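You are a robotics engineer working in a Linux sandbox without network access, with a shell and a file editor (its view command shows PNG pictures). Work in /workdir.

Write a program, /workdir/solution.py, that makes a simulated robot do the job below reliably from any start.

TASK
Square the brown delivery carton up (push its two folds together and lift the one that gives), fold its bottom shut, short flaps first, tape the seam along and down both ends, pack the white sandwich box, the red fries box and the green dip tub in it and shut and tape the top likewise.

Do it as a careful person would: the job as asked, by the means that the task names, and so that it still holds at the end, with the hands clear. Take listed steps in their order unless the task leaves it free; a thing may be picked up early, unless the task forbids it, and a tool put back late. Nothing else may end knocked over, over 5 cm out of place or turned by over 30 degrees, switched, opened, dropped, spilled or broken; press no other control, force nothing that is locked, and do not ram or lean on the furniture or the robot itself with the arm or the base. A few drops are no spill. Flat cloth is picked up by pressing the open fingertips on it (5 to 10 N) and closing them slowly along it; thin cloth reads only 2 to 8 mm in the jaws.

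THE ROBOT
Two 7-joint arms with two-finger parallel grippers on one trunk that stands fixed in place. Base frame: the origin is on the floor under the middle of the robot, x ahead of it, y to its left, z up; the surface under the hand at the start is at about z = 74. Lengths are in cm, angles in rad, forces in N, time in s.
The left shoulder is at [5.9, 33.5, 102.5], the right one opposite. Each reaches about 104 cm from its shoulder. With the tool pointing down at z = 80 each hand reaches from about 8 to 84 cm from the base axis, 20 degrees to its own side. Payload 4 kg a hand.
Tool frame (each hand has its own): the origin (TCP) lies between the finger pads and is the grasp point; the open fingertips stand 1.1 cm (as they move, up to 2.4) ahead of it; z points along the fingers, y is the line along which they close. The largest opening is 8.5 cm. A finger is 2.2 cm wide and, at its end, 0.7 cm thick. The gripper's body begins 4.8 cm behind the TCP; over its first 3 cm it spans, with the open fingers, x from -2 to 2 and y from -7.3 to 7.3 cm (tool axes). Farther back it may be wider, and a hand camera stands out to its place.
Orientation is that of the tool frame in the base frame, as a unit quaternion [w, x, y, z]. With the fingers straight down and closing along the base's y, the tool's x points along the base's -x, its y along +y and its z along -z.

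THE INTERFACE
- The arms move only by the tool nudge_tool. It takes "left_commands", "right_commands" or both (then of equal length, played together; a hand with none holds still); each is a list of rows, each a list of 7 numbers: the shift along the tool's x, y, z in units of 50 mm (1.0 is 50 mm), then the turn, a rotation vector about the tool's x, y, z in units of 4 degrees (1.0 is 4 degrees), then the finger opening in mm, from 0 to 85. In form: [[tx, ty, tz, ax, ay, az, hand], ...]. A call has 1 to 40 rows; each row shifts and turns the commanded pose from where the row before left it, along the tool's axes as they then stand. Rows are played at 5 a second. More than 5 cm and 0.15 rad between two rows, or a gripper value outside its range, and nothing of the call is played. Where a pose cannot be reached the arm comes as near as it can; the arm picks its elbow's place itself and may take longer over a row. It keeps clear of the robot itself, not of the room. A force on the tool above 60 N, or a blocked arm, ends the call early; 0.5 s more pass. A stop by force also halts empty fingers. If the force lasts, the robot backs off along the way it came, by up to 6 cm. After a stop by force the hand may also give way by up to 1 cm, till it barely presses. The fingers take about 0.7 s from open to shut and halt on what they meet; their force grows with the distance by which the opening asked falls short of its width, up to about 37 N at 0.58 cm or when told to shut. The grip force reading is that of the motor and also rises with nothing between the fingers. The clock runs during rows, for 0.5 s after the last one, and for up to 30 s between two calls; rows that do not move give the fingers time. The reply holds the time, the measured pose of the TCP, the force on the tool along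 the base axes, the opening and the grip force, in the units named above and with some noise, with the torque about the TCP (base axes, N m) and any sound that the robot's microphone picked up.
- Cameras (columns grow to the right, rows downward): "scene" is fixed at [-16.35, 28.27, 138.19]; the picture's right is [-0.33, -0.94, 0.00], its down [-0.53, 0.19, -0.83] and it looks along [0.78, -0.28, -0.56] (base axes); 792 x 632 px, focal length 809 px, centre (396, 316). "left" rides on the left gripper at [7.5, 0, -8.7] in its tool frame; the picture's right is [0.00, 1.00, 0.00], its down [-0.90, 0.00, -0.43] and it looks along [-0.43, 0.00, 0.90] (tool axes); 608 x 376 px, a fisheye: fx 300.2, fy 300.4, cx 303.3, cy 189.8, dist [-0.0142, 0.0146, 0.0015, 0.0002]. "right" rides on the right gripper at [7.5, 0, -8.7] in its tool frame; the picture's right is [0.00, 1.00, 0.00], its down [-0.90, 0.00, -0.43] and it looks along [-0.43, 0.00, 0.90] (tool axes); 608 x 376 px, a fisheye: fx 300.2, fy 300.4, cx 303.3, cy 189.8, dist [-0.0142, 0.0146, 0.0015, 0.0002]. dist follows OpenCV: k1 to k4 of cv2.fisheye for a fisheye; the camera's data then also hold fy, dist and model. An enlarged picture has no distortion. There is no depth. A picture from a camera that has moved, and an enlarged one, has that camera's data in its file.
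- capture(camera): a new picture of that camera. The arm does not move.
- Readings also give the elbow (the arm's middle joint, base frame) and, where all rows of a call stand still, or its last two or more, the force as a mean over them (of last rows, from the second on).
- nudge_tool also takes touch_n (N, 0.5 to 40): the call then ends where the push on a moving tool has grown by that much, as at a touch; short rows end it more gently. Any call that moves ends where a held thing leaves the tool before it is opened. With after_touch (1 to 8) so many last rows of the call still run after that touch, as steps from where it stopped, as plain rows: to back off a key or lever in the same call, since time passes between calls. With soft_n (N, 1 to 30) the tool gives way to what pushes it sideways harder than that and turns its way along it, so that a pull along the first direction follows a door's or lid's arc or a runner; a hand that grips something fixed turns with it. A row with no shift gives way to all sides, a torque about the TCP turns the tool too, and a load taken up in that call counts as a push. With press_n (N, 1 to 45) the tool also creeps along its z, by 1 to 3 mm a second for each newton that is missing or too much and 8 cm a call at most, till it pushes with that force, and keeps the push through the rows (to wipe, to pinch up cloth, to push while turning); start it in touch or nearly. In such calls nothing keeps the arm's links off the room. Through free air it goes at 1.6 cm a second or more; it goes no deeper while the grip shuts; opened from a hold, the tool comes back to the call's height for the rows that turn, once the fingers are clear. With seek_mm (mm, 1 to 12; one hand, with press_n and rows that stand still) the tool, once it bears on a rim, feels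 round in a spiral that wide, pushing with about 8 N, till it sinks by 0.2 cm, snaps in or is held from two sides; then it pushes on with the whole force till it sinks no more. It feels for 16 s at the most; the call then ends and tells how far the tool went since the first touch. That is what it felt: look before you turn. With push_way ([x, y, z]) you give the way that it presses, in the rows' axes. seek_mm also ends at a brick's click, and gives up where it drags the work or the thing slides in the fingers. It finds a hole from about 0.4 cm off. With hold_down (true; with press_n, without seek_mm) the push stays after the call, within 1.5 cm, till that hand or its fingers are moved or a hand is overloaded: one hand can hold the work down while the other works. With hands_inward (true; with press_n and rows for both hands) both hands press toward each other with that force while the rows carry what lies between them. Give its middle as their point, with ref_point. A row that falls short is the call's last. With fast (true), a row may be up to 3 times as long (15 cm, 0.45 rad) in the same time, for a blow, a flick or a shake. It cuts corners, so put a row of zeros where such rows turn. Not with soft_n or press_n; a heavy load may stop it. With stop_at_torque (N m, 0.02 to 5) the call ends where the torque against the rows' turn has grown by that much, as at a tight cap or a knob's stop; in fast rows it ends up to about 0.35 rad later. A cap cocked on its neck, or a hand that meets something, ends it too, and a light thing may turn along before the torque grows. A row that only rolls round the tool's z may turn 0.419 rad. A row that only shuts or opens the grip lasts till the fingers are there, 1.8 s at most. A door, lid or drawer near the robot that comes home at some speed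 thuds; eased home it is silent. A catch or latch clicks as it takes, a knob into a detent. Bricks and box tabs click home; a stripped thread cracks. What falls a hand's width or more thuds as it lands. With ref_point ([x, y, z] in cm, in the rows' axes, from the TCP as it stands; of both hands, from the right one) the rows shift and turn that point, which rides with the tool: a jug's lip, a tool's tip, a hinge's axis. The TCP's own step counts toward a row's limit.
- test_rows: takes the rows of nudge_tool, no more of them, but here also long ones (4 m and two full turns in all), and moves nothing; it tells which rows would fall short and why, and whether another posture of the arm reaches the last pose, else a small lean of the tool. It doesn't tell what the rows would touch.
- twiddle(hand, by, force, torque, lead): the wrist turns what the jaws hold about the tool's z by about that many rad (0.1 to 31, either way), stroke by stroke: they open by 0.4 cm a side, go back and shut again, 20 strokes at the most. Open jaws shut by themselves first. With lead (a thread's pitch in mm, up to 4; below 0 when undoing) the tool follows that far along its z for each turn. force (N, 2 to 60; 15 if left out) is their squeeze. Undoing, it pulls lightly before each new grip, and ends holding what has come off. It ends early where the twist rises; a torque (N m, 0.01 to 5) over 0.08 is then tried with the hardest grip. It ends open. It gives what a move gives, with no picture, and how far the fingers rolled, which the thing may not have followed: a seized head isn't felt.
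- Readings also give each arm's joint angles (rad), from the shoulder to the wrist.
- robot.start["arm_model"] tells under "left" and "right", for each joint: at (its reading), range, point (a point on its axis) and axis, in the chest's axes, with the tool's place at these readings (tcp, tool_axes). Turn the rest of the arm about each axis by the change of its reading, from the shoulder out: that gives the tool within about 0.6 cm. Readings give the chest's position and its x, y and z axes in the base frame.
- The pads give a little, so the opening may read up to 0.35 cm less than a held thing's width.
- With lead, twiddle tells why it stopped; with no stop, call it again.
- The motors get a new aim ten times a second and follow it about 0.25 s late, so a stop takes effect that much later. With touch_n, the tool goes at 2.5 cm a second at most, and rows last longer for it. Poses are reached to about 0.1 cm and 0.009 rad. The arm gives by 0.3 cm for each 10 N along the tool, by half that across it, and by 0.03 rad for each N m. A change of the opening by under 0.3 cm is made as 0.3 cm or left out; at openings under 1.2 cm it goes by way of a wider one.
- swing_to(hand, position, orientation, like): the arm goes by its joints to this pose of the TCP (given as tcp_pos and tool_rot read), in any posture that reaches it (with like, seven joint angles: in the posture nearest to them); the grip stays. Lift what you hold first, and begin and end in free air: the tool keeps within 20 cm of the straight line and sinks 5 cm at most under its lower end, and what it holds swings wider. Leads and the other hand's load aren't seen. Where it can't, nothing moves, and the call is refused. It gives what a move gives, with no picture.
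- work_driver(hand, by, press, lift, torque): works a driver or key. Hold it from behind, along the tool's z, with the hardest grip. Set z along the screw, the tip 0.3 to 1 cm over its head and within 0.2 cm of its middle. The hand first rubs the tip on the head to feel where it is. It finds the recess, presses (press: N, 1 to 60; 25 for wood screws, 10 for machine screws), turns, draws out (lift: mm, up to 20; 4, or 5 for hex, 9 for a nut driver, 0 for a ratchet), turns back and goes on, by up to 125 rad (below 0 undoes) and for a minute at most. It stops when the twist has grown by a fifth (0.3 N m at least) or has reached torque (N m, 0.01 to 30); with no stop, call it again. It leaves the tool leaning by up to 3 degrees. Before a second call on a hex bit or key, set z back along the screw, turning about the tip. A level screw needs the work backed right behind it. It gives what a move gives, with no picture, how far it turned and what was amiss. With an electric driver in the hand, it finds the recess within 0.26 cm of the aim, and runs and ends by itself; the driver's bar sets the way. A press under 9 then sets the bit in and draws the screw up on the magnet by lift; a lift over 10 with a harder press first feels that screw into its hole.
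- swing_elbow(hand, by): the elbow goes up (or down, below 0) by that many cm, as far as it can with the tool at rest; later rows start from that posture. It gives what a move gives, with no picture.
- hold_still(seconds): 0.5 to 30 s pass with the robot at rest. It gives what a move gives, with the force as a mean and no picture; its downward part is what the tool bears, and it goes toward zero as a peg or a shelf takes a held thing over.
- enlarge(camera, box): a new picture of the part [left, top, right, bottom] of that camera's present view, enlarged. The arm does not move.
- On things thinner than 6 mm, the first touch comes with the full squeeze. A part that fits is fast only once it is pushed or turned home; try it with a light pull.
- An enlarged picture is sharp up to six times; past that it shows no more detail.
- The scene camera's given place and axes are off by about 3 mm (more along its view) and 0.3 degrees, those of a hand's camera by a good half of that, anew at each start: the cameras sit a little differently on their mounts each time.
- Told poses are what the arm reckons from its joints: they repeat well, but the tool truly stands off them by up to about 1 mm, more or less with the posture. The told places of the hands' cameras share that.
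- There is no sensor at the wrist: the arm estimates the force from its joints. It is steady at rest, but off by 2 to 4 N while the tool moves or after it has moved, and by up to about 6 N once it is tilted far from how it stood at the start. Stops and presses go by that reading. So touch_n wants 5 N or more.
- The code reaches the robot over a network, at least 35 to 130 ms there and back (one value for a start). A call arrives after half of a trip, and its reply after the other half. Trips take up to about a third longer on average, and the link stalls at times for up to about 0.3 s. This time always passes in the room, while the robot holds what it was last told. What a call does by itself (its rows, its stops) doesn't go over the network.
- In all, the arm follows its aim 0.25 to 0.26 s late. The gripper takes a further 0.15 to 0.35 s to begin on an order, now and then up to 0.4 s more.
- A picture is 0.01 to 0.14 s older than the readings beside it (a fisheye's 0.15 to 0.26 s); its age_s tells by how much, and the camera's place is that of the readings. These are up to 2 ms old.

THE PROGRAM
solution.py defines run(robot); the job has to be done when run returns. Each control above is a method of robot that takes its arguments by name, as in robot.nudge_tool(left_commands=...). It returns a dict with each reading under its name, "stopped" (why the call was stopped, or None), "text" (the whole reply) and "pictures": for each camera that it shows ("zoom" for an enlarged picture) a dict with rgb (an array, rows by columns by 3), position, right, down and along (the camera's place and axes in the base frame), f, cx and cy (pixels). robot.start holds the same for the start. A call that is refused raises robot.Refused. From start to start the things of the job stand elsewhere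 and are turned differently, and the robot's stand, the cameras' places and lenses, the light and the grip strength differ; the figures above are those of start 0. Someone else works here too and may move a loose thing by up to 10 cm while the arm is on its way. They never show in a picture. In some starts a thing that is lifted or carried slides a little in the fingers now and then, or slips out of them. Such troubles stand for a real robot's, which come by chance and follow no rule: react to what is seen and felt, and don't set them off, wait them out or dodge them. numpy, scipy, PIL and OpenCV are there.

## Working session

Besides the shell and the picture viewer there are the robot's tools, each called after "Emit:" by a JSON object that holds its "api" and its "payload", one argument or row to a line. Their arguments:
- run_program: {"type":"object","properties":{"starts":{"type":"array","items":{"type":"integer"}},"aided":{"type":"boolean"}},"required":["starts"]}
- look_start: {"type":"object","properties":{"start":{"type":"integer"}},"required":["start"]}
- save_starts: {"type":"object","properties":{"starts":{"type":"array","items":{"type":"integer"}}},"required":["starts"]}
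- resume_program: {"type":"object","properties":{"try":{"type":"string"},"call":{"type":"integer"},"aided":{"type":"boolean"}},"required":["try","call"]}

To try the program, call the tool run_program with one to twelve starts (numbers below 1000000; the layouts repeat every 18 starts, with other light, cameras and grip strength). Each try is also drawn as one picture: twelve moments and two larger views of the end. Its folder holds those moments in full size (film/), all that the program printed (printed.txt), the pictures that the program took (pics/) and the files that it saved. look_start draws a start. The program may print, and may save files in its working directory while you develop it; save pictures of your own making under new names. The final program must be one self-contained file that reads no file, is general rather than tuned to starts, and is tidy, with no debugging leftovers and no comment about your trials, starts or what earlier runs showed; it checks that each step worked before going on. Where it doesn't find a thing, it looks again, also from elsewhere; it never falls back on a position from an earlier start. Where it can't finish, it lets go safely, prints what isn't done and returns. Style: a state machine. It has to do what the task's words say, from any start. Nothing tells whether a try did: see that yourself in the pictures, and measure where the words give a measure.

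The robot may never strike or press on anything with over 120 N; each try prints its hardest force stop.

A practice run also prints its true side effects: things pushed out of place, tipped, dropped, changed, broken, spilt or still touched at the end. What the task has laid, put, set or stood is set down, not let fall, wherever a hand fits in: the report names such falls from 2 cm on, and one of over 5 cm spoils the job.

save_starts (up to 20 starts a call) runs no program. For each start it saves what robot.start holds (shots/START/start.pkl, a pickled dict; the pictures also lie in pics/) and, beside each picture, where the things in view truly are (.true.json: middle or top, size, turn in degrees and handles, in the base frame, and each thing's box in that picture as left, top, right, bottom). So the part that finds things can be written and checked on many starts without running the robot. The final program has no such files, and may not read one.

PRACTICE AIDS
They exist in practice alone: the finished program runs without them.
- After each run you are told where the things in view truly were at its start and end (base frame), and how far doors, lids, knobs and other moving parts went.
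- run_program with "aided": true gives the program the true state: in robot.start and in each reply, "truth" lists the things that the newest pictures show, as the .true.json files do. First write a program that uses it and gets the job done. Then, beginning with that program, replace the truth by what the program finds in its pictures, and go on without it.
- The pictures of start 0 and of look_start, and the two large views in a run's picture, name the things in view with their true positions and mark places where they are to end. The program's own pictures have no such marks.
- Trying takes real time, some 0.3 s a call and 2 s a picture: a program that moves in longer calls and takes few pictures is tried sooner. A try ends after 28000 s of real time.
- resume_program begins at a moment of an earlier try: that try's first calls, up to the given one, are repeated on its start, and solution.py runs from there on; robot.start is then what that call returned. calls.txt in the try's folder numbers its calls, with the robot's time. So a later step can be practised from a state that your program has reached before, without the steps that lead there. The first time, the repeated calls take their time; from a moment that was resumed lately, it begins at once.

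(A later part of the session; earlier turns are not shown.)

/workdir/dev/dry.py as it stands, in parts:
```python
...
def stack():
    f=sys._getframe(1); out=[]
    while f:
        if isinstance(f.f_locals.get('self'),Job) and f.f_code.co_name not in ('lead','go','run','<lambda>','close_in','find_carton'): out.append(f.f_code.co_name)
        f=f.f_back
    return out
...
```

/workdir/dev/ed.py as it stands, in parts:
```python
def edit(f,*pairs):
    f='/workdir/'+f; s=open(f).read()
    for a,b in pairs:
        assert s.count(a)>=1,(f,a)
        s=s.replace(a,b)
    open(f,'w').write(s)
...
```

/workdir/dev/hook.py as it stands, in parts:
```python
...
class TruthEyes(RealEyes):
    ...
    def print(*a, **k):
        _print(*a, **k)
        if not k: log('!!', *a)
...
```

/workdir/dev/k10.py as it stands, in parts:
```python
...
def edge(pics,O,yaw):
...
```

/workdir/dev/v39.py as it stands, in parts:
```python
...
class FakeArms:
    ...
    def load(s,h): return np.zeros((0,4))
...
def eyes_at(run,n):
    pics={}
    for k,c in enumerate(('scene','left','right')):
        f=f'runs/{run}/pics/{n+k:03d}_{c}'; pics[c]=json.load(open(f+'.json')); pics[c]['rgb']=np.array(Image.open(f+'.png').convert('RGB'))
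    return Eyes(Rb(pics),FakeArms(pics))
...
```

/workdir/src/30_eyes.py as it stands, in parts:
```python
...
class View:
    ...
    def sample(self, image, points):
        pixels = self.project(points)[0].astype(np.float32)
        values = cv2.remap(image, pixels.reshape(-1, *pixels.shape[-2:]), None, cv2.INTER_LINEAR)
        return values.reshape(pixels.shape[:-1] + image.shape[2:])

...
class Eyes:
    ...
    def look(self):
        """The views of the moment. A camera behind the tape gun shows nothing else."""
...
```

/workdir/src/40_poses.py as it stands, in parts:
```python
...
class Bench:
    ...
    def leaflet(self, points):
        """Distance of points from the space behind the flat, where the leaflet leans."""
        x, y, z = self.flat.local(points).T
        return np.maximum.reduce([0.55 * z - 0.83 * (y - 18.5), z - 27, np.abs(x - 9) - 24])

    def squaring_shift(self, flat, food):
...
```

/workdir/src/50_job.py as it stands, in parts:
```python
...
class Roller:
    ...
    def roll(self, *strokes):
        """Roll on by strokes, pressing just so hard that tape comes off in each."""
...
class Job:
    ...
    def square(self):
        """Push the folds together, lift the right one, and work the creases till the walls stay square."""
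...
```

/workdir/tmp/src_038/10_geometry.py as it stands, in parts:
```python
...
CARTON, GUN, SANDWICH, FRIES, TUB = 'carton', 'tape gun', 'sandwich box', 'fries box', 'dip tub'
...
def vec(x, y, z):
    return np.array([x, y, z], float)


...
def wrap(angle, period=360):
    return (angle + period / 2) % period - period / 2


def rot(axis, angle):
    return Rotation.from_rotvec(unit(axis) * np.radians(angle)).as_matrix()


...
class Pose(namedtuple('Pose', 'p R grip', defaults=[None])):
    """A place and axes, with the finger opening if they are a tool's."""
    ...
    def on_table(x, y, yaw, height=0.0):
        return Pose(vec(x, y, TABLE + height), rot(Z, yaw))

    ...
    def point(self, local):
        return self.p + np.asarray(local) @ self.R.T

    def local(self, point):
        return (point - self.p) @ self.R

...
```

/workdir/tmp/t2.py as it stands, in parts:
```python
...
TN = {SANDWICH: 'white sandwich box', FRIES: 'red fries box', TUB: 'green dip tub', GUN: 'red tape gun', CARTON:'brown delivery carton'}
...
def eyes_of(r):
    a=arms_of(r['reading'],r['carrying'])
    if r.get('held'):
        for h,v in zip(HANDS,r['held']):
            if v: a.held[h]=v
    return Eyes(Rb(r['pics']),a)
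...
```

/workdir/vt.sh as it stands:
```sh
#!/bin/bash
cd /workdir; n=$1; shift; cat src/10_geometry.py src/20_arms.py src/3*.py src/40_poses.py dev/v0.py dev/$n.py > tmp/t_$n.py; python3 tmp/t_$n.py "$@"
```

```bash
cd /workdir && python3 - <<'P'
import sys; sys.path.insert(0,'dev')
from ed import *
edit('src/40_poses.py',("""        x, y, z = self.flat.local(points).T
        return np.maximum.reduce([0.55 * z - 0.83 * (y - 18.5), z - 27, np.abs(x - 9) - 24])""",
"""        x, y, z = self.flat.local(points).T
        behind = np.minimum(y - 18.5, self.edge.local(points)[:, 1] - 40)
        return np.maximum.reduce([0.55 * z - 0.83 * behind, z - 27, np.abs(x - 9) - 24])"""))
P
cat > dev/v41.py <<'E'
NOMAIN=1
exec(open('dev/v39.py').read())
cases=[(f'257:{n}',lambda n=n:eyes_at('038_start257',n),dict(centre=[57.8,-4.1,76.8],yaw=-140,tilt=90,foot_top_z=[74]),Pose.on_table(55,0,-100)) for n in (252,256,260,264)]
def add(f):
    r=load(f); cases.append((f[5:8]+f[14:17]+f[22:27],lambda f=f:eyes_of(load(f)),r['truth'][TN[SANDWICH]],r['guess']))
for f in sorted(glob.glob('runs/036_*/look_*_food.pkl')+glob.glob('runs/039_*/look_*_food.pkl')):
    r=load(f); t=r['truth'][TN[SANDWICH]]
    if r['name']==SANDWICH and t['tilt']>45 and TN[SANDWICH] in r['fresh']: add(f)
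for f in [f for f in sorted(glob.glob('runs/035_*/look_*_food.pkl'))[::5] if load(f)['name']==SANDWICH]: add(f)
def parts(views, grid, length, width):
    shades = np.array([view.sample(view.shade, grid) for view in views])
    bare = np.array([view.sample(view.maps['bare'], grid) for view in views])
    brown = np.array([view.sample(view.maps['brown'], grid) for view in views])
    ink = np.array([view.sample(view.maps['print'], grid) for view in views])>0
    out=[]
    for hide in (0,1):
        shown=(np.abs(bare) > 0.99)
        if hide: shown=shown&(np.array([cv2.morphologyEx(b,cv2.MORPH_OPEN,square(9)) for b in brown])<0)
        shown=shown.astype(np.float32)
        def mean(values, size,least=1.5):
            return cv2.blur((values * shown).sum(0), size) / np.maximum(cv2.blur(shown.sum(0), size), least)
        edges, slopes = [], np.gradient(shades, axis=(1, 2))
        for axis, strip, half in ((0, (length - 8, 1), width // 2), (1, (1, width - 6), length // 2)):
            steps = np.abs([cv2.blur(slope, tuple(np.minimum(strip, 16))) for slope in slopes[axis]])
            edges += [np.roll(mean(np.minimum(steps / 0.06, 1), strip), side * half, axis) for side in (-1, 1)]
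        flaws = (bare < 0) | (shades < -0.9) | (np.hypot(*slopes) > 0.09)
        base=(np.min(edges, 0) + np.mean(edges, 0)) / 2; ins=(length-6,width-6)
        text=mean(ink,(34,3))
        out+=[base-mean(flaws,ins),base-mean(flaws,ins)+.4*text,base-mean(flaws&~ink,ins)+.3*text]
    return out
span=np.arange(-120,120)/4; grid = np.stack(np.meshgrid(span, span, [0.0]), -1)[:, :, 0]; near=np.linalg.norm(grid,axis=2)<23
if len(sys.argv)>1:
  for lab,ey,t,g in cases[int(sys.argv[1])::2]:
    c=np.array(t['centre']); v=ey().look(); T=np.zeros(6); F=np.zeros(6)
    for (w,h),turn in product(((5.6,4.3),(4.3,5.6)),range(-90,90,4)):
        fr=Pose(vec(*g.p[:2],75.2 if t['foot_top_z'][0]>75 else 74),rot(Z,g.yaw+turn)); P=fr.point(grid+h*Z); S=np.array(parts(v,P,54,round(4*w)))*near
        d=np.linalg.norm((P-c)[...,:2],axis=2); ok=(d<1)&(abs(wrap(fr.yaw-t['yaw'],180))<6)
        if ok.any(): T=np.maximum(T,S[:,ok].max(1))
        F=np.maximum(F,S[:,d>3].max(1))
    print(lab,f"t{t['tilt']:3}",' '.join(f'{100*a:3.0f}/{100*b:<3.0f}' for a,b in zip(T,F)),flush=True)
E
export OMP_NUM_THREADS=1; ./vt.sh v41 0 > tmp/d1.txt 2>&1 & sleep 1; python3 tmp/t_v41.py 1 > tmp/d2.txt 2>&1; wait; sort tmp/d1.txt tmp/d2.txt
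```

```text
035201_0257 t  0  66/39  106/61  107/61   71/42  111/67  107/61 
035203_0231 t  0  87/28  127/64  120/61   67/43  107/60  102/58 
035204_0221 t  0  20/19   47/28   45/28   74/45  114/85  111/81 
035213_0219 t  0  55/55   95/85   99/82   65/43  104/75  100/73 
035215_0243 t  0  92/41  132/77  127/72   98/54  138/72  129/67 
035216_0227 t  0  57/54   97/70  104/68   70/71  110/71  105/71 
036219_0045 t 88  72/25   94/33   89/28   72/40   94/48   89/45 
036219_0049 t 88  73/25   96/35   90/32   73/35   96/50   90/46 
036219_0053 t 88  56/44   76/44   75/44   64/39   86/45   81/41 
036219_0067 t 82  77/34   99/38   94/34   77/34   99/45   94/44 
036219_0071 t 82  69/40  105/41   97/40   69/40  105/53   97/49 
036219_0075 t 82  60/31   90/51   92/54   75/29  102/47   97/43 
036220_0044 t180  67/44   67/44   67/44   67/49   67/49   67/49 
036220_0048 t180  62/53   62/53   62/53   62/49   62/49   62/49 
036223_0042 t 90  62/45   92/45   85/45   62/45   92/45   85/45 
036223_0046 t 90  62/43   88/43   82/43   62/43   88/43   82/43 
036224_0041 t 90  81/30  108/33  101/30   81/47  108/73  101/68 
036224_0045 t 90  77/35  106/35   98/35   77/45  106/71   98/66 
036224_0049 t 90  71/34   96/39   91/37   74/52  100/79   94/73 
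036224_0063 t 90  77/35  104/39   97/39   77/39  104/58   97/55 
036224_0067 t 90  63/30   88/37   81/35   63/40   88/61   81/57 
036224_0071 t 90  67/36   94/45   87/43   67/46   96/71   87/66 
036224_0085 t 77  58/29   86/29   79/29   58/35   86/52   79/46 
036224_0089 t 77  53/29   81/29   74/29   53/32   81/51   74/45 
036224_0093 t 77  58/32   78/33   73/32   54/35   74/54   69/49 
036228_0084 t180  60/36   60/36   60/37   59/39   59/41   59/42 
036228_0088 t180  66/38   66/41   66/42   66/38   66/41   66/42 
036228_0092 t180  53/42   53/43   53/44   71/46   71/46   71/46 
257:252 t 90  38/33   63/33   57/33   95/45  135/64  125/58 
257:256 t 90  34/29   60/29   53/29   78/45  117/58  107/51 
257:260 t 90  35/35   61/35   55/35   85/48  125/67  115/60 
257:264 t 90  34/28   60/28   54/28   88/44  127/60  117/53 
```

```bash
cd /workdir && ls && wc -l src/*
```

```text
__pycache__
build.sh
dev
dry.sh
dry3.sh
lg.sh
log.txt
mk.sh
mont.py
pics
rk.sh
rl.sh
runs
shots
solution.py
src
start0
tl.sh
tmp
vt.sh
  163 src/10_geometry.py
  321 src/20_arms.py
  362 src/30_eyes.py
  420 src/40_poses.py
  687 src/50_job.py
 1953 total
```

```bash
cd /workdir && cat src/30_eyes*
```

```text
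# ------------------------------------------------------------------------------ models of the things
# A model maps a colour to the convex solids that show it; a solid is an array of points on its edges.

def prism(outline, depth, cuts=3):
    """The solid that a polygon sweeps along a vector."""
    ring = np.concatenate([np.linspace(a, b, cuts, endpoint=False) for a, b in zip(outline, np.roll(outline, -1, 0))])
    return np.concatenate([ring, ring + depth])


def block(length, width, low, high, middle=(0, 0)):
    corners = [vec(middle[0] + i * length / 2, middle[1] + j * width / 2, low) for i, j in ((1, 1), (-1, 1), (-1, -1), (1, -1))]
    return prism(np.array(corners), (high - low) * Z)


def drum(*rims):
    """A round solid from pairs of radius and height."""
    return np.array([vec(r * c, r * s, z) for r, z in rims for c, s in map(cos_sin, range(0, 360, 15))])


@lru_cache(None)
def carton_model(shape):
    c, s = cos_sin(shape.shear)
    top = vec(17 * c, 0, 0.4 + 17 * s)
    folds = [vec(-12.2, 0, -8.7), vec(12.2, 0, -8.7), vec(12.2, 0, -8.7) + top, vec(-12.2, 0, -8.7) + top]
    near, far = (shape.near, shape.far) if shape.turns == BOTTOM_UP else (shape.far, shape.near)
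    upper = (near, shape.short, far, shape.short)
    ends = {-1: upper if shape.turns <= BOTTOM_UP else (90,) * 4, 1: upper if shape.turns == UPRIGHT else (0,) * 4}
    panels = []
    for index, (a, b) in enumerate(zip(folds, folds[1:] + folds[:1])):
        along = unit(b - a)
        inward = np.cross(along, Y)
        rim = HALF_WALL * Y
        panels.append(prism(np.array([a - rim, b - rim, b + rim, a + rim]) - 0.2 * inward, 0.4 * inward, 6))
        for end, angles in ends.items():
            c, s = cos_sin(angles[index])
            reach, normal = FLAP * (c * end * Y + s * inward), c * inward - s * end * Y
            p, q = a + end * rim + 0.5 * along, b + end * rim - 0.5 * along
            panels.append(prism(np.array([p, q, q + reach, p + reach]) - 0.2 * normal, 0.4 * normal, 6))
    stance = Pose(MIDDLE[shape.turns] * Z, rot(X, -90 * shape.turns))
    return {'brown': [stance.point(panel) for panel in panels]}


MODELS = {GUN: {'red': [block(13, 2.2, -1.4, 1.4, (-12.5, -2.8))], 'hub': [drum((3.6, 2.5))],
                'warm': [drum((5.4, -2.4), (5.4, 2.4))]},
          SANDWICH: {'print': [np.vstack([block(12.8, 5.0, 4.3, 4.3), block(9, 5.4, 2.4, 2.6)])]},
          FRIES: {'red': [block(10.5, 5.4, 0, 4.0)]},
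          TUB: {'green': [drum((2.1, 0), (2.6, 3.4), (2.6, 3.8))]}}
# The tape gun with its loose tape, and how it may come to rest: on its back, or on edge in one of three ways.
FALLEN = {'red': MODELS[GUN]['red'],
          'warm': MODELS[GUN]['warm'] + [prism(np.array([vec(4.7, 2.6, -2.4), vec(9.5, -6.6, -2.4), vec(10.5, -7.2, -2.4)]), 4.8 * Z)]}
STANCES = [Pose(GUN_HEIGHT * Z, np.eye(3)),
           *(Pose(height * Z, rot(X, -90) @ rot(Z, pitch)) for height, pitch in ((5.4, -21.5), (5.4, 50), (6, 186.4)))]
# The tape gun on its face, from the handle's end: its white back plate hides most of the roll.
FACE_DOWN = {'red': [block(9, 2.2, -1.9, 0.9, (2, 0))], 'warm': [block(5.6, 2.4, 2.4, 2.4, (16.5, -6.3))],
             'bare': [block(11, 4.5, 2.9, 2.9, (14, -1))]}


# ------------------------------------------------------------------------------------------ seeing

def square(size):
    return np.ones((size, size), np.uint8)


def filled(mask, gap=3):
    """The convex hulls of a mask's patches, taken across small gaps."""
    mask = cv2.morphologyEx(mask.astype(np.uint8), cv2.MORPH_CLOSE, square(gap))
    for outline in cv2.findContours(mask, cv2.RETR_EXTERNAL, cv2.CHAIN_APPROX_SIMPLE)[0]:
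        cv2.fillConvexPoly(mask, cv2.convexHull(outline), 1)
    return mask > 0


def colour_maps(rgb, scale):
    """For each of the things' colours a map, 1 where it shows and -1 where not; scale is in pixels a cm."""
    image = cv2.GaussianBlur(rgb.astype(np.float32), (0, 0), 0.8)
    high, low = image.max(2), image.min(2)
    grey = (high - low < 0.24 * high) & (high > 70) & (high < 245)
    cast = np.median(image[grey] / image[grey].mean(1, keepdims=True), 0) if grey.sum() > 2000 else np.ones(3)
    burnt = np.clip((image - 240) / 12, 0, 1).max(2, keepdims=True)
    r, g, b = np.moveaxis(np.log((image + 6) / (cast + burnt * (1 - cast))), 2, 0)
    redness, yellowness = r - g, g - b
    brown = (yellowness > np.where(g > np.log(252), 0.07, 0.17)) & (redness > -0.04) & (redness < 1.1 * yellowness + 0.05)
    red = (redness > 0.3) & (redness > 2 * yellowness)
    green = (redness < -0.15) & (yellowness > 0.12)
    pinkness = (redness - 0.8 * excess(yellowness)).astype(np.float32)
    paper = cv2.dilate(low, square(7)) > 0.5 * np.percentile(low, 85)
    paper &= cv2.dilate(cv2.morphologyEx(filled(red).astype(np.uint8), cv2.MORPH_OPEN, square(int(2 * scale))), square(9)) == 0
    ink = cv2.morphologyEx(excess(pinkness), cv2.MORPH_TOPHAT, square(9)) * paper * high
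    strokes = (ink > 5) & (cv2.blur(ink, (int(scale),) * 2) > 1.8)
    masks = {'brown': brown, 'warm': brown | red, 'bare': ~(brown | red), 'red': filled(red), 'hub': filled(red),
             'green': filled(green), 'print': filled(strokes, int(1.3 * scale) | 1)}
    return {colour: mask.astype(np.float32) * 2 - 1 for colour, mask in masks.items()}


class View:
    """A picture without lens distortion, and for each colour a map: 1 seen, -1 not there, 0 hidden."""

    def __init__(self, picture, arms):
        axes = np.column_stack([picture['right'], picture['down'], picture['along']])
        self.camera = Pose(np.array(picture['position'], float), axes)
        self.rgb, self.f = np.ascontiguousarray(picture['rgb']), picture['f']
        self.centre, self.weight = np.array([picture['cx'], picture['cy']]) - 0.5, 0.4
        masks = colour_maps(self.rgb, np.clip(0.8 * self.f * max(-axes[2, 2], 0.6) / max(self.camera.p[2] - TABLE - 5, 1), 5, 16))
        if picture.get('model') == 'fisheye':
            lens = np.array([[self.f, 0, self.centre[0]], [0, picture['fy'], self.centre[1]], [0, 0, 1]])
            self.f, self.centre, self.weight = 260, np.array([400.0, 240.0]), 1.0
            plain = np.array([[260, 0, 400], [0, 260, 240], [0, 0, 1.0]])
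            maps = cv2.fisheye.initUndistortRectifyMap(lens, np.array(picture['dist'], float), np.eye(3), plain, (800, 480), cv2.CV_32FC1)
            self.rgb = cv2.remap(self.rgb, *maps, cv2.INTER_LINEAR)
            masks = {colour: cv2.remap(mask, *maps, cv2.INTER_LINEAR) for colour, mask in masks.items()}
        self.size = self.rgb.shape[:2]
        self.shade = np.log(cv2.GaussianBlur(self.rgb.max(2).astype(np.float32), (0, 0), 1) + 8)
        self.shade -= np.percentile(self.shade, 75)
        self.robot = self._balls(np.vstack([arms.balls(hand) for hand in HANDS]))
        held = self._balls(np.vstack([placed(arms.load(hand), arms.pose(hand)) for hand in HANDS]))
        self.maps = {colour: np.where(held | self.robot & (mask < 0), 0, mask) for colour, mask in masks.items()}

    def project(self, points):
        """Pixels and depths."""
        local = self.camera.local(points)
        return self.centre + self.f * local[..., :2] / np.maximum(local[..., 2:], 0.1), local[..., 2]

    def sample(self, image, points):
        pixels = self.project(points)[0].astype(np.float32)
        values = cv2.remap(image, pixels.reshape(-1, *pixels.shape[-2:]), None, cv2.INTER_LINEAR)
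        return values.reshape(pixels.shape[:-1] + image.shape[2:])

    def tint(self, points):
        """How much more red than green and than blue there is at the points."""
        colours = self.sample(np.log(cv2.GaussianBlur(self.rgb.astype(np.float32), (0, 0), 2) + 6), points)
        return colours[..., :1] - colours[..., 1:]

    def outline(self, solids, pose):
        mask = np.zeros(self.size, np.uint8)
        for solid in solids:
            pixels, depth = self.project(pose.point(solid))
            if np.count_nonzero(depth > 1.5) > 2:
                cv2.fillConvexPoly(mask, cv2.convexHull((16 * pixels[depth > 1.5]).astype(np.int32)), 1, shift=4)
        return mask

    def score(self, model, pose):
        return self.weight * sum(cv2.sumElems(cv2.copyTo(self.maps[colour], self.outline(solids, pose)))[0]
                                 for colour, solids in model.items())

    def _balls(self, balls):
        mask = np.zeros(self.size, np.uint8)
        shell = np.array([unit(vec(*p)) for p in product((-1, 0, 1), repeat=3) if any(p)])
        for centre, radius in zip(balls[:, :3], balls[:, 3]):
            if self.camera.local(centre)[2] > 2 * radius or np.linalg.norm(centre - self.camera.p) > 16:
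                mask |= self.outline([1.08 * radius * shell], Pose(centre, np.eye(3)))
        return mask > 0


def refine(views, model, pose, step=2.0, finest=0.06):
    """Slide and turn a model on the table till it covers the most of its colours."""
    def score(trial):
        return sum(view.score(model, trial) for view in views)

    radius = max(np.hypot(solid[:, 0], solid[:, 1]).max() for solids in model.values() for solid in solids)
    moves = sorted((m for m in product((-1, 0, 1), repeat=3) if 0 < np.abs(m).sum() < 3), key=lambda m: np.abs(m).sum())
    start, best = pose, score(pose)
    for _ in range(200):
        for x, y, turn in moves:
            trial = pose @ Pose(vec(x, y, 0) * step, rot(Z, 80 * turn * step / radius))
            value = score(trial)
            if value > best and np.linalg.norm(trial.p - start.p) < 12:
                best, pose = value, trial
                break
        else:
            step /= 2
            if step < finest:
                break
    return pose, best


def agreement(views, model, pose):
    """Share of the model's outline that has its colours, share of the rim round it that has not, pixels seen."""
    totals = np.zeros((len(model), 4))
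    for view, (index, (colour, solids)) in product(views, enumerate(model.items())):
        inner, evidence = view.outline(solids, pose), view.maps[colour]
        rim = cv2.dilate(inner, square(15)) > cv2.dilate(inner, square(7))
        totals[index] += [view.weight * np.count_nonzero(sign * evidence[part] > 0.1) for part in (inner > 0, rim) for sign in (1, -1)]
    hits, misses, spilt, clear = totals.T
    return (hits / (hits + misses + 1)).min(), clear[0] / (spilt[0] + clear[0] + 1), hits[0]


def search(views, model, middle, radius, yaws, spacing, keep=6):
    """The best few places on a grid round the middle, judged by points inside the model."""
    span = np.arange(-radius, radius + 0.01, spacing)
    grid = middle + np.stack(np.meshgrid(span, span, [0.0]), -1)[:, :, 0]
    rng = np.random.default_rng(0)
    points = {colour: np.concatenate([rng.dirichlet(np.full(len(solid), 2 / len(solid)), 36 // len(solids) + 1) @ solid for solid in solids])
              for colour, solids in model.items()}
    colour, inner = next(iter(points.items()))
    near = np.max([view.sample(view.maps[colour], grid + inner[:, 2].mean() * Z) for view in views], 0)
    places = grid[cv2.dilate(near, square(5)) > 0][:30000]
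    if not len(places):
        return []
    scores = np.array([sum(view.sample(view.maps[colour], places[:, None] + inner @ rot(Z, yaw).T).sum(1)
                           for view in views for colour, inner in points.items()) for yaw in yaws])
    found = []
    while len(found) < keep and np.isfinite(scores.max()):
        turn, index = np.unravel_index(scores.argmax(), scores.shape)
        found.append(Pose(places[index], rot(Z, yaws[turn])))
        scores[:, np.linalg.norm(places - places[index], axis=1) < 5] = -np.inf
    return found


def best_fit(views, model, starts):
    """The fit from any of the starting places that the pictures bear out best."""
    def merit(pose):
        inner, rim, pixels = agreement(views, model, pose)
        return (inner + rim) * min(1, pixels / 150) + 0.03 * np.log(pixels + 1)

    pose = max((refine(views, model, start, 1.0, 0.3)[0] for start in starts), key=merit)
    return refine(views, model, pose, 0.4)[0]


def pale_oblongs(views, grid, length, width):
    """For each point of a grid: how plain the edges of a pale, even oblong round it are. Sizes are in steps."""
    shades = np.array([view.sample(view.shade, grid) for view in views])
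    bare = np.array([view.sample(view.maps['bare'], grid) for view in views])
    shown = (np.abs(bare) > 0.99).astype(np.float32)

    def mean(values, size):
        return cv2.blur((values * shown).sum(0), size) / np.maximum(cv2.blur(shown.sum(0), size), 1.5)

    edges, slopes = [], np.gradient(shades, axis=(1, 2))
    for axis, strip, half in ((0, (length - 8, 1), width // 2), (1, (1, width - 6), length // 2)):
        steps = np.abs([cv2.blur(slope, tuple(np.minimum(strip, 16))) for slope in slopes[axis]])
        edges += [np.roll(mean(np.minimum(steps / 0.06, 1), strip), side * half, axis) for side in (-1, 1)]
    flaws = (bare < 0) | (shades < -0.9) | (np.hypot(*slopes) > 0.09)
    return (np.min(edges, 0) + np.mean(edges, 0)) / 2 - mean(flaws, (length - 6, width - 6))


class Eyes:
    """Finds the things in the three cameras' pictures."""

    def __init__(self, robot, arms):
        self.robot, self.arms = robot, arms
        self.views, self.taken = {}, None

    def look(self):
        """The views of the moment. A camera behind the tape gun shows nothing else."""
        if self.taken is not self.arms.reading:
            self.views, self.taken = {}, self.arms.reading
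        cameras = [name for name in ('scene', *HANDS) if self.arms.carrying.get(name) != GUN]
        for name in cameras:
            if name not in self.views:
                self.views[name] = View(self.robot.capture(camera=name)['pictures'][name], self.arms)
        return [self.views[name] for name in cameras]

    def find(self, model, middle, radius, yaws, spacing, guess=None, least=0.68):
        """Where a model fits in all pictures or at least in one, or None; a guess that fits well saves the search."""
        views = self.look()
        if guess:
            pose = best_fit(views, model, [guess])
            inner, rim, pixels = agreement(views, model, pose)
            if inner > 0.85 and rim > 0.8 and pixels > 1000:
                return pose
        starts = search(views, model, middle, radius, yaws, spacing) + [guess] * bool(guess)
        if starts:
            pose = best_fit(views, model, starts)
            for witnesses in (views, *([view] for view in views)):
                inner, rim, pixels = agreement(witnesses, model, pose)
                if inner > least and rim > 0.65 and pixels > 150:
                    return pose
        return None

    def survey(self):
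        """All the things that are in view."""
        middle, found = vec(65, -10, TABLE), {}
        found[CARTON] = self.find(carton_model(Shape(LYING, FLAT)), middle, 45, np.arange(-150, 10, 10), 2.5)
        found[GUN] = self.find(MODELS[GUN], middle + GUN_HEIGHT * Z, 70, np.arange(-80, 120, 10), 1.2)
        found[FRIES] = self.find(MODELS[FRIES], middle + BOARD * Z, 70, np.arange(0, 180, 20), 1.2)
        if found[FRIES]:
            found[TUB] = self.find(MODELS[TUB], found[FRIES].p, 20, [0], 1.2)
            found[SANDWICH] = self.find(MODELS[SANDWICH], found[FRIES].p, 16, np.arange(0, 180, 20), 1.2)
        return {name: pose for name, pose in found.items() if pose}

    def table_edge(self, flat):
        """The table's near edge, as a pose whose y leads onto the table."""
        views = self.look()
        depths = np.arange(-32, -9, 0.25)
        strip = np.stack(np.meshgrid(np.arange(-40.0, 40), depths, [0.0]), -1)[:, :, 0]
        options = []
        for turn in range(-24, 25):
            frame, steps = flat @ Pose(0 * X, rot(Z, turn)), 0
            for view in views:
                seen = np.abs(view.sample(view.maps['brown'], frame.point(strip))) > 0.99
                values = view.sample(view.shade, frame.point(strip))
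                steps = steps + (np.clip(values[6:] - values[:-6], -0.4, 0.6) * seen[6:] * seen[:-6]).sum(1)
            steps = np.convolve(steps, np.ones(5), 'same')
            options.append((steps.max(), frame @ Pose(depths[steps.argmax() + 3] * Y, np.eye(3))))
        return max(options, key=lambda option: option[0])[1]

    def carton(self, guess, shape):
        return self.find(carton_model(shape), guess.p, 14, guess.yaw + np.arange(-30, 31, 10), 2.0, guess)

    def likeliest(self, box, shapes):
        views = self.look()
        fits = {shape: refine(views, carton_model(shape), box, 2.0, 0.1) for shape in shapes}
        shape = max(shapes, key=lambda shape: fits[shape][1])
        return shape, fits[shape][0]

    def taped(self, box, deck):
        """Whether a strip that is more orange than the card runs along the seam and down both ends."""
        stations = [(-HALF_LENGTH, -3), (-HALF_LENGTH, -1.5), *((x, 0) for x in range(-10, 11, 4)), (HALF_LENGTH, -1.5), (HALF_LENGTH, -3)]
        points = np.array([[vec(x, y, deck + z) for y in (-1.2, 1.2, -4.5, 4.5)] for x, z in stations])
        seen = np.zeros(len(stations), bool)
        for view, side in zip(self.look()[1:], (-1, 1)):
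            tints = view.tint(box.point(points))
            contrast = tints[:, :2].mean(1) - tints[:, 2:].mean(1)
            seen |= (side * points[:, 0, 0] > -HALF_LENGTH) & (contrast > (0.04, 0.1)).any(1)
        return seen.all()

    def tails(self, box, turns):
        """How plainly the ends of the bottom's tape show where they are after so many quarter turns."""
        stance, plainness = box @ Pose(MIDDLE[turns] * Z, rot(X, -90 * turns)), 0
        for view, side in zip(self.look()[1:], (-1, 1)):
            points = stance.point([[vec(side * HALF_LENGTH, y, z) for y in (-4.5, -3.5, -2.5) for z in across]
                                   for across in ((-1.5, -0.5, 0.5, 1.5), (-5.5, -4, 4, 5.5))])
            tints, seen = view.tint(points).sum(2), view.sample(view.maps['brown'], points) > 0.5
            if seen.sum(1).min() > 2:
                plainness += np.median(tints[0, seen[0]]) - np.median(tints[1, seen[1]])
        return plainness

    def gun(self, guess):
        return self.find(MODELS[GUN], guess.p, 30, np.arange(0, 360, 10), 1.0, guess._replace(R=rot(Z, guess.yaw)))

    def fallen_gun(self, guess):
        """The gun in the stance that fits best, or else on its face."""
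        best, seen = 0, None
        for stance in STANCES:
            model = {colour: [stance.point(solid) for solid in solids] for colour, solids in FALLEN.items()}
            place = self.find(model, vec(*guess.p[:2], TABLE), 30, np.arange(0, 360, 10), 1.0, least=0.55)
            score = sum(view.score(model, place) for view in self.look()) / (20 + place.gap(guess)[0]) if place else 0
            if score > best:
                best, seen = score, place @ stance
        return seen or self.overturned_gun(guess)

    def overturned_gun(self, guess):
        seen = self.find(FACE_DOWN, guess.p, 30, np.arange(0, 360, 10), 1.0)
        return seen and seen @ Pose(0 * X, rot(X, 180)) @ Pose(-GUN_END, np.eye(3))

    def food(self, name, guess):
        if name == TUB:
            seen = self.find(MODELS[TUB], guess.p, 40, [0], 1.0, guess)
            return seen and seen._replace(R=guess.R)
        seen = self.find(MODELS[name], guess.p, 22, guess.yaw + np.arange(-90, 90, 15), 1.0, guess)
        return self.tumbled_sandwich(guess) if name == SANDWICH and not seen else seen

    def tumbled_sandwich(self, guess):
        """The sandwich box with any long side up, by the four edges of that side."""
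        views, (length, *sides), span = self.look(), SIZE[SANDWICH], np.arange(-120, 120) / 4
        grid = np.stack(np.meshgrid(span, span, [0.0]), -1)[:, :, 0]
        best, seen, near = 0.5, None, np.linalg.norm(grid, axis=2) < 23
        for (width, height), turn in product((sides, sides[::-1]), range(-90, 90, 3)):
            frame = Pose(guess.p, rot(Z, guess.yaw + turn))
            scores = pale_oblongs(views, frame.point(grid + height * Z), round(4 * length), round(4 * width)) * near
            if scores.max() > best:
                best, seen = scores.max(), frame._replace(p=frame.point(grid.reshape(-1, 3)[scores.argmax()]))
        return seen
```

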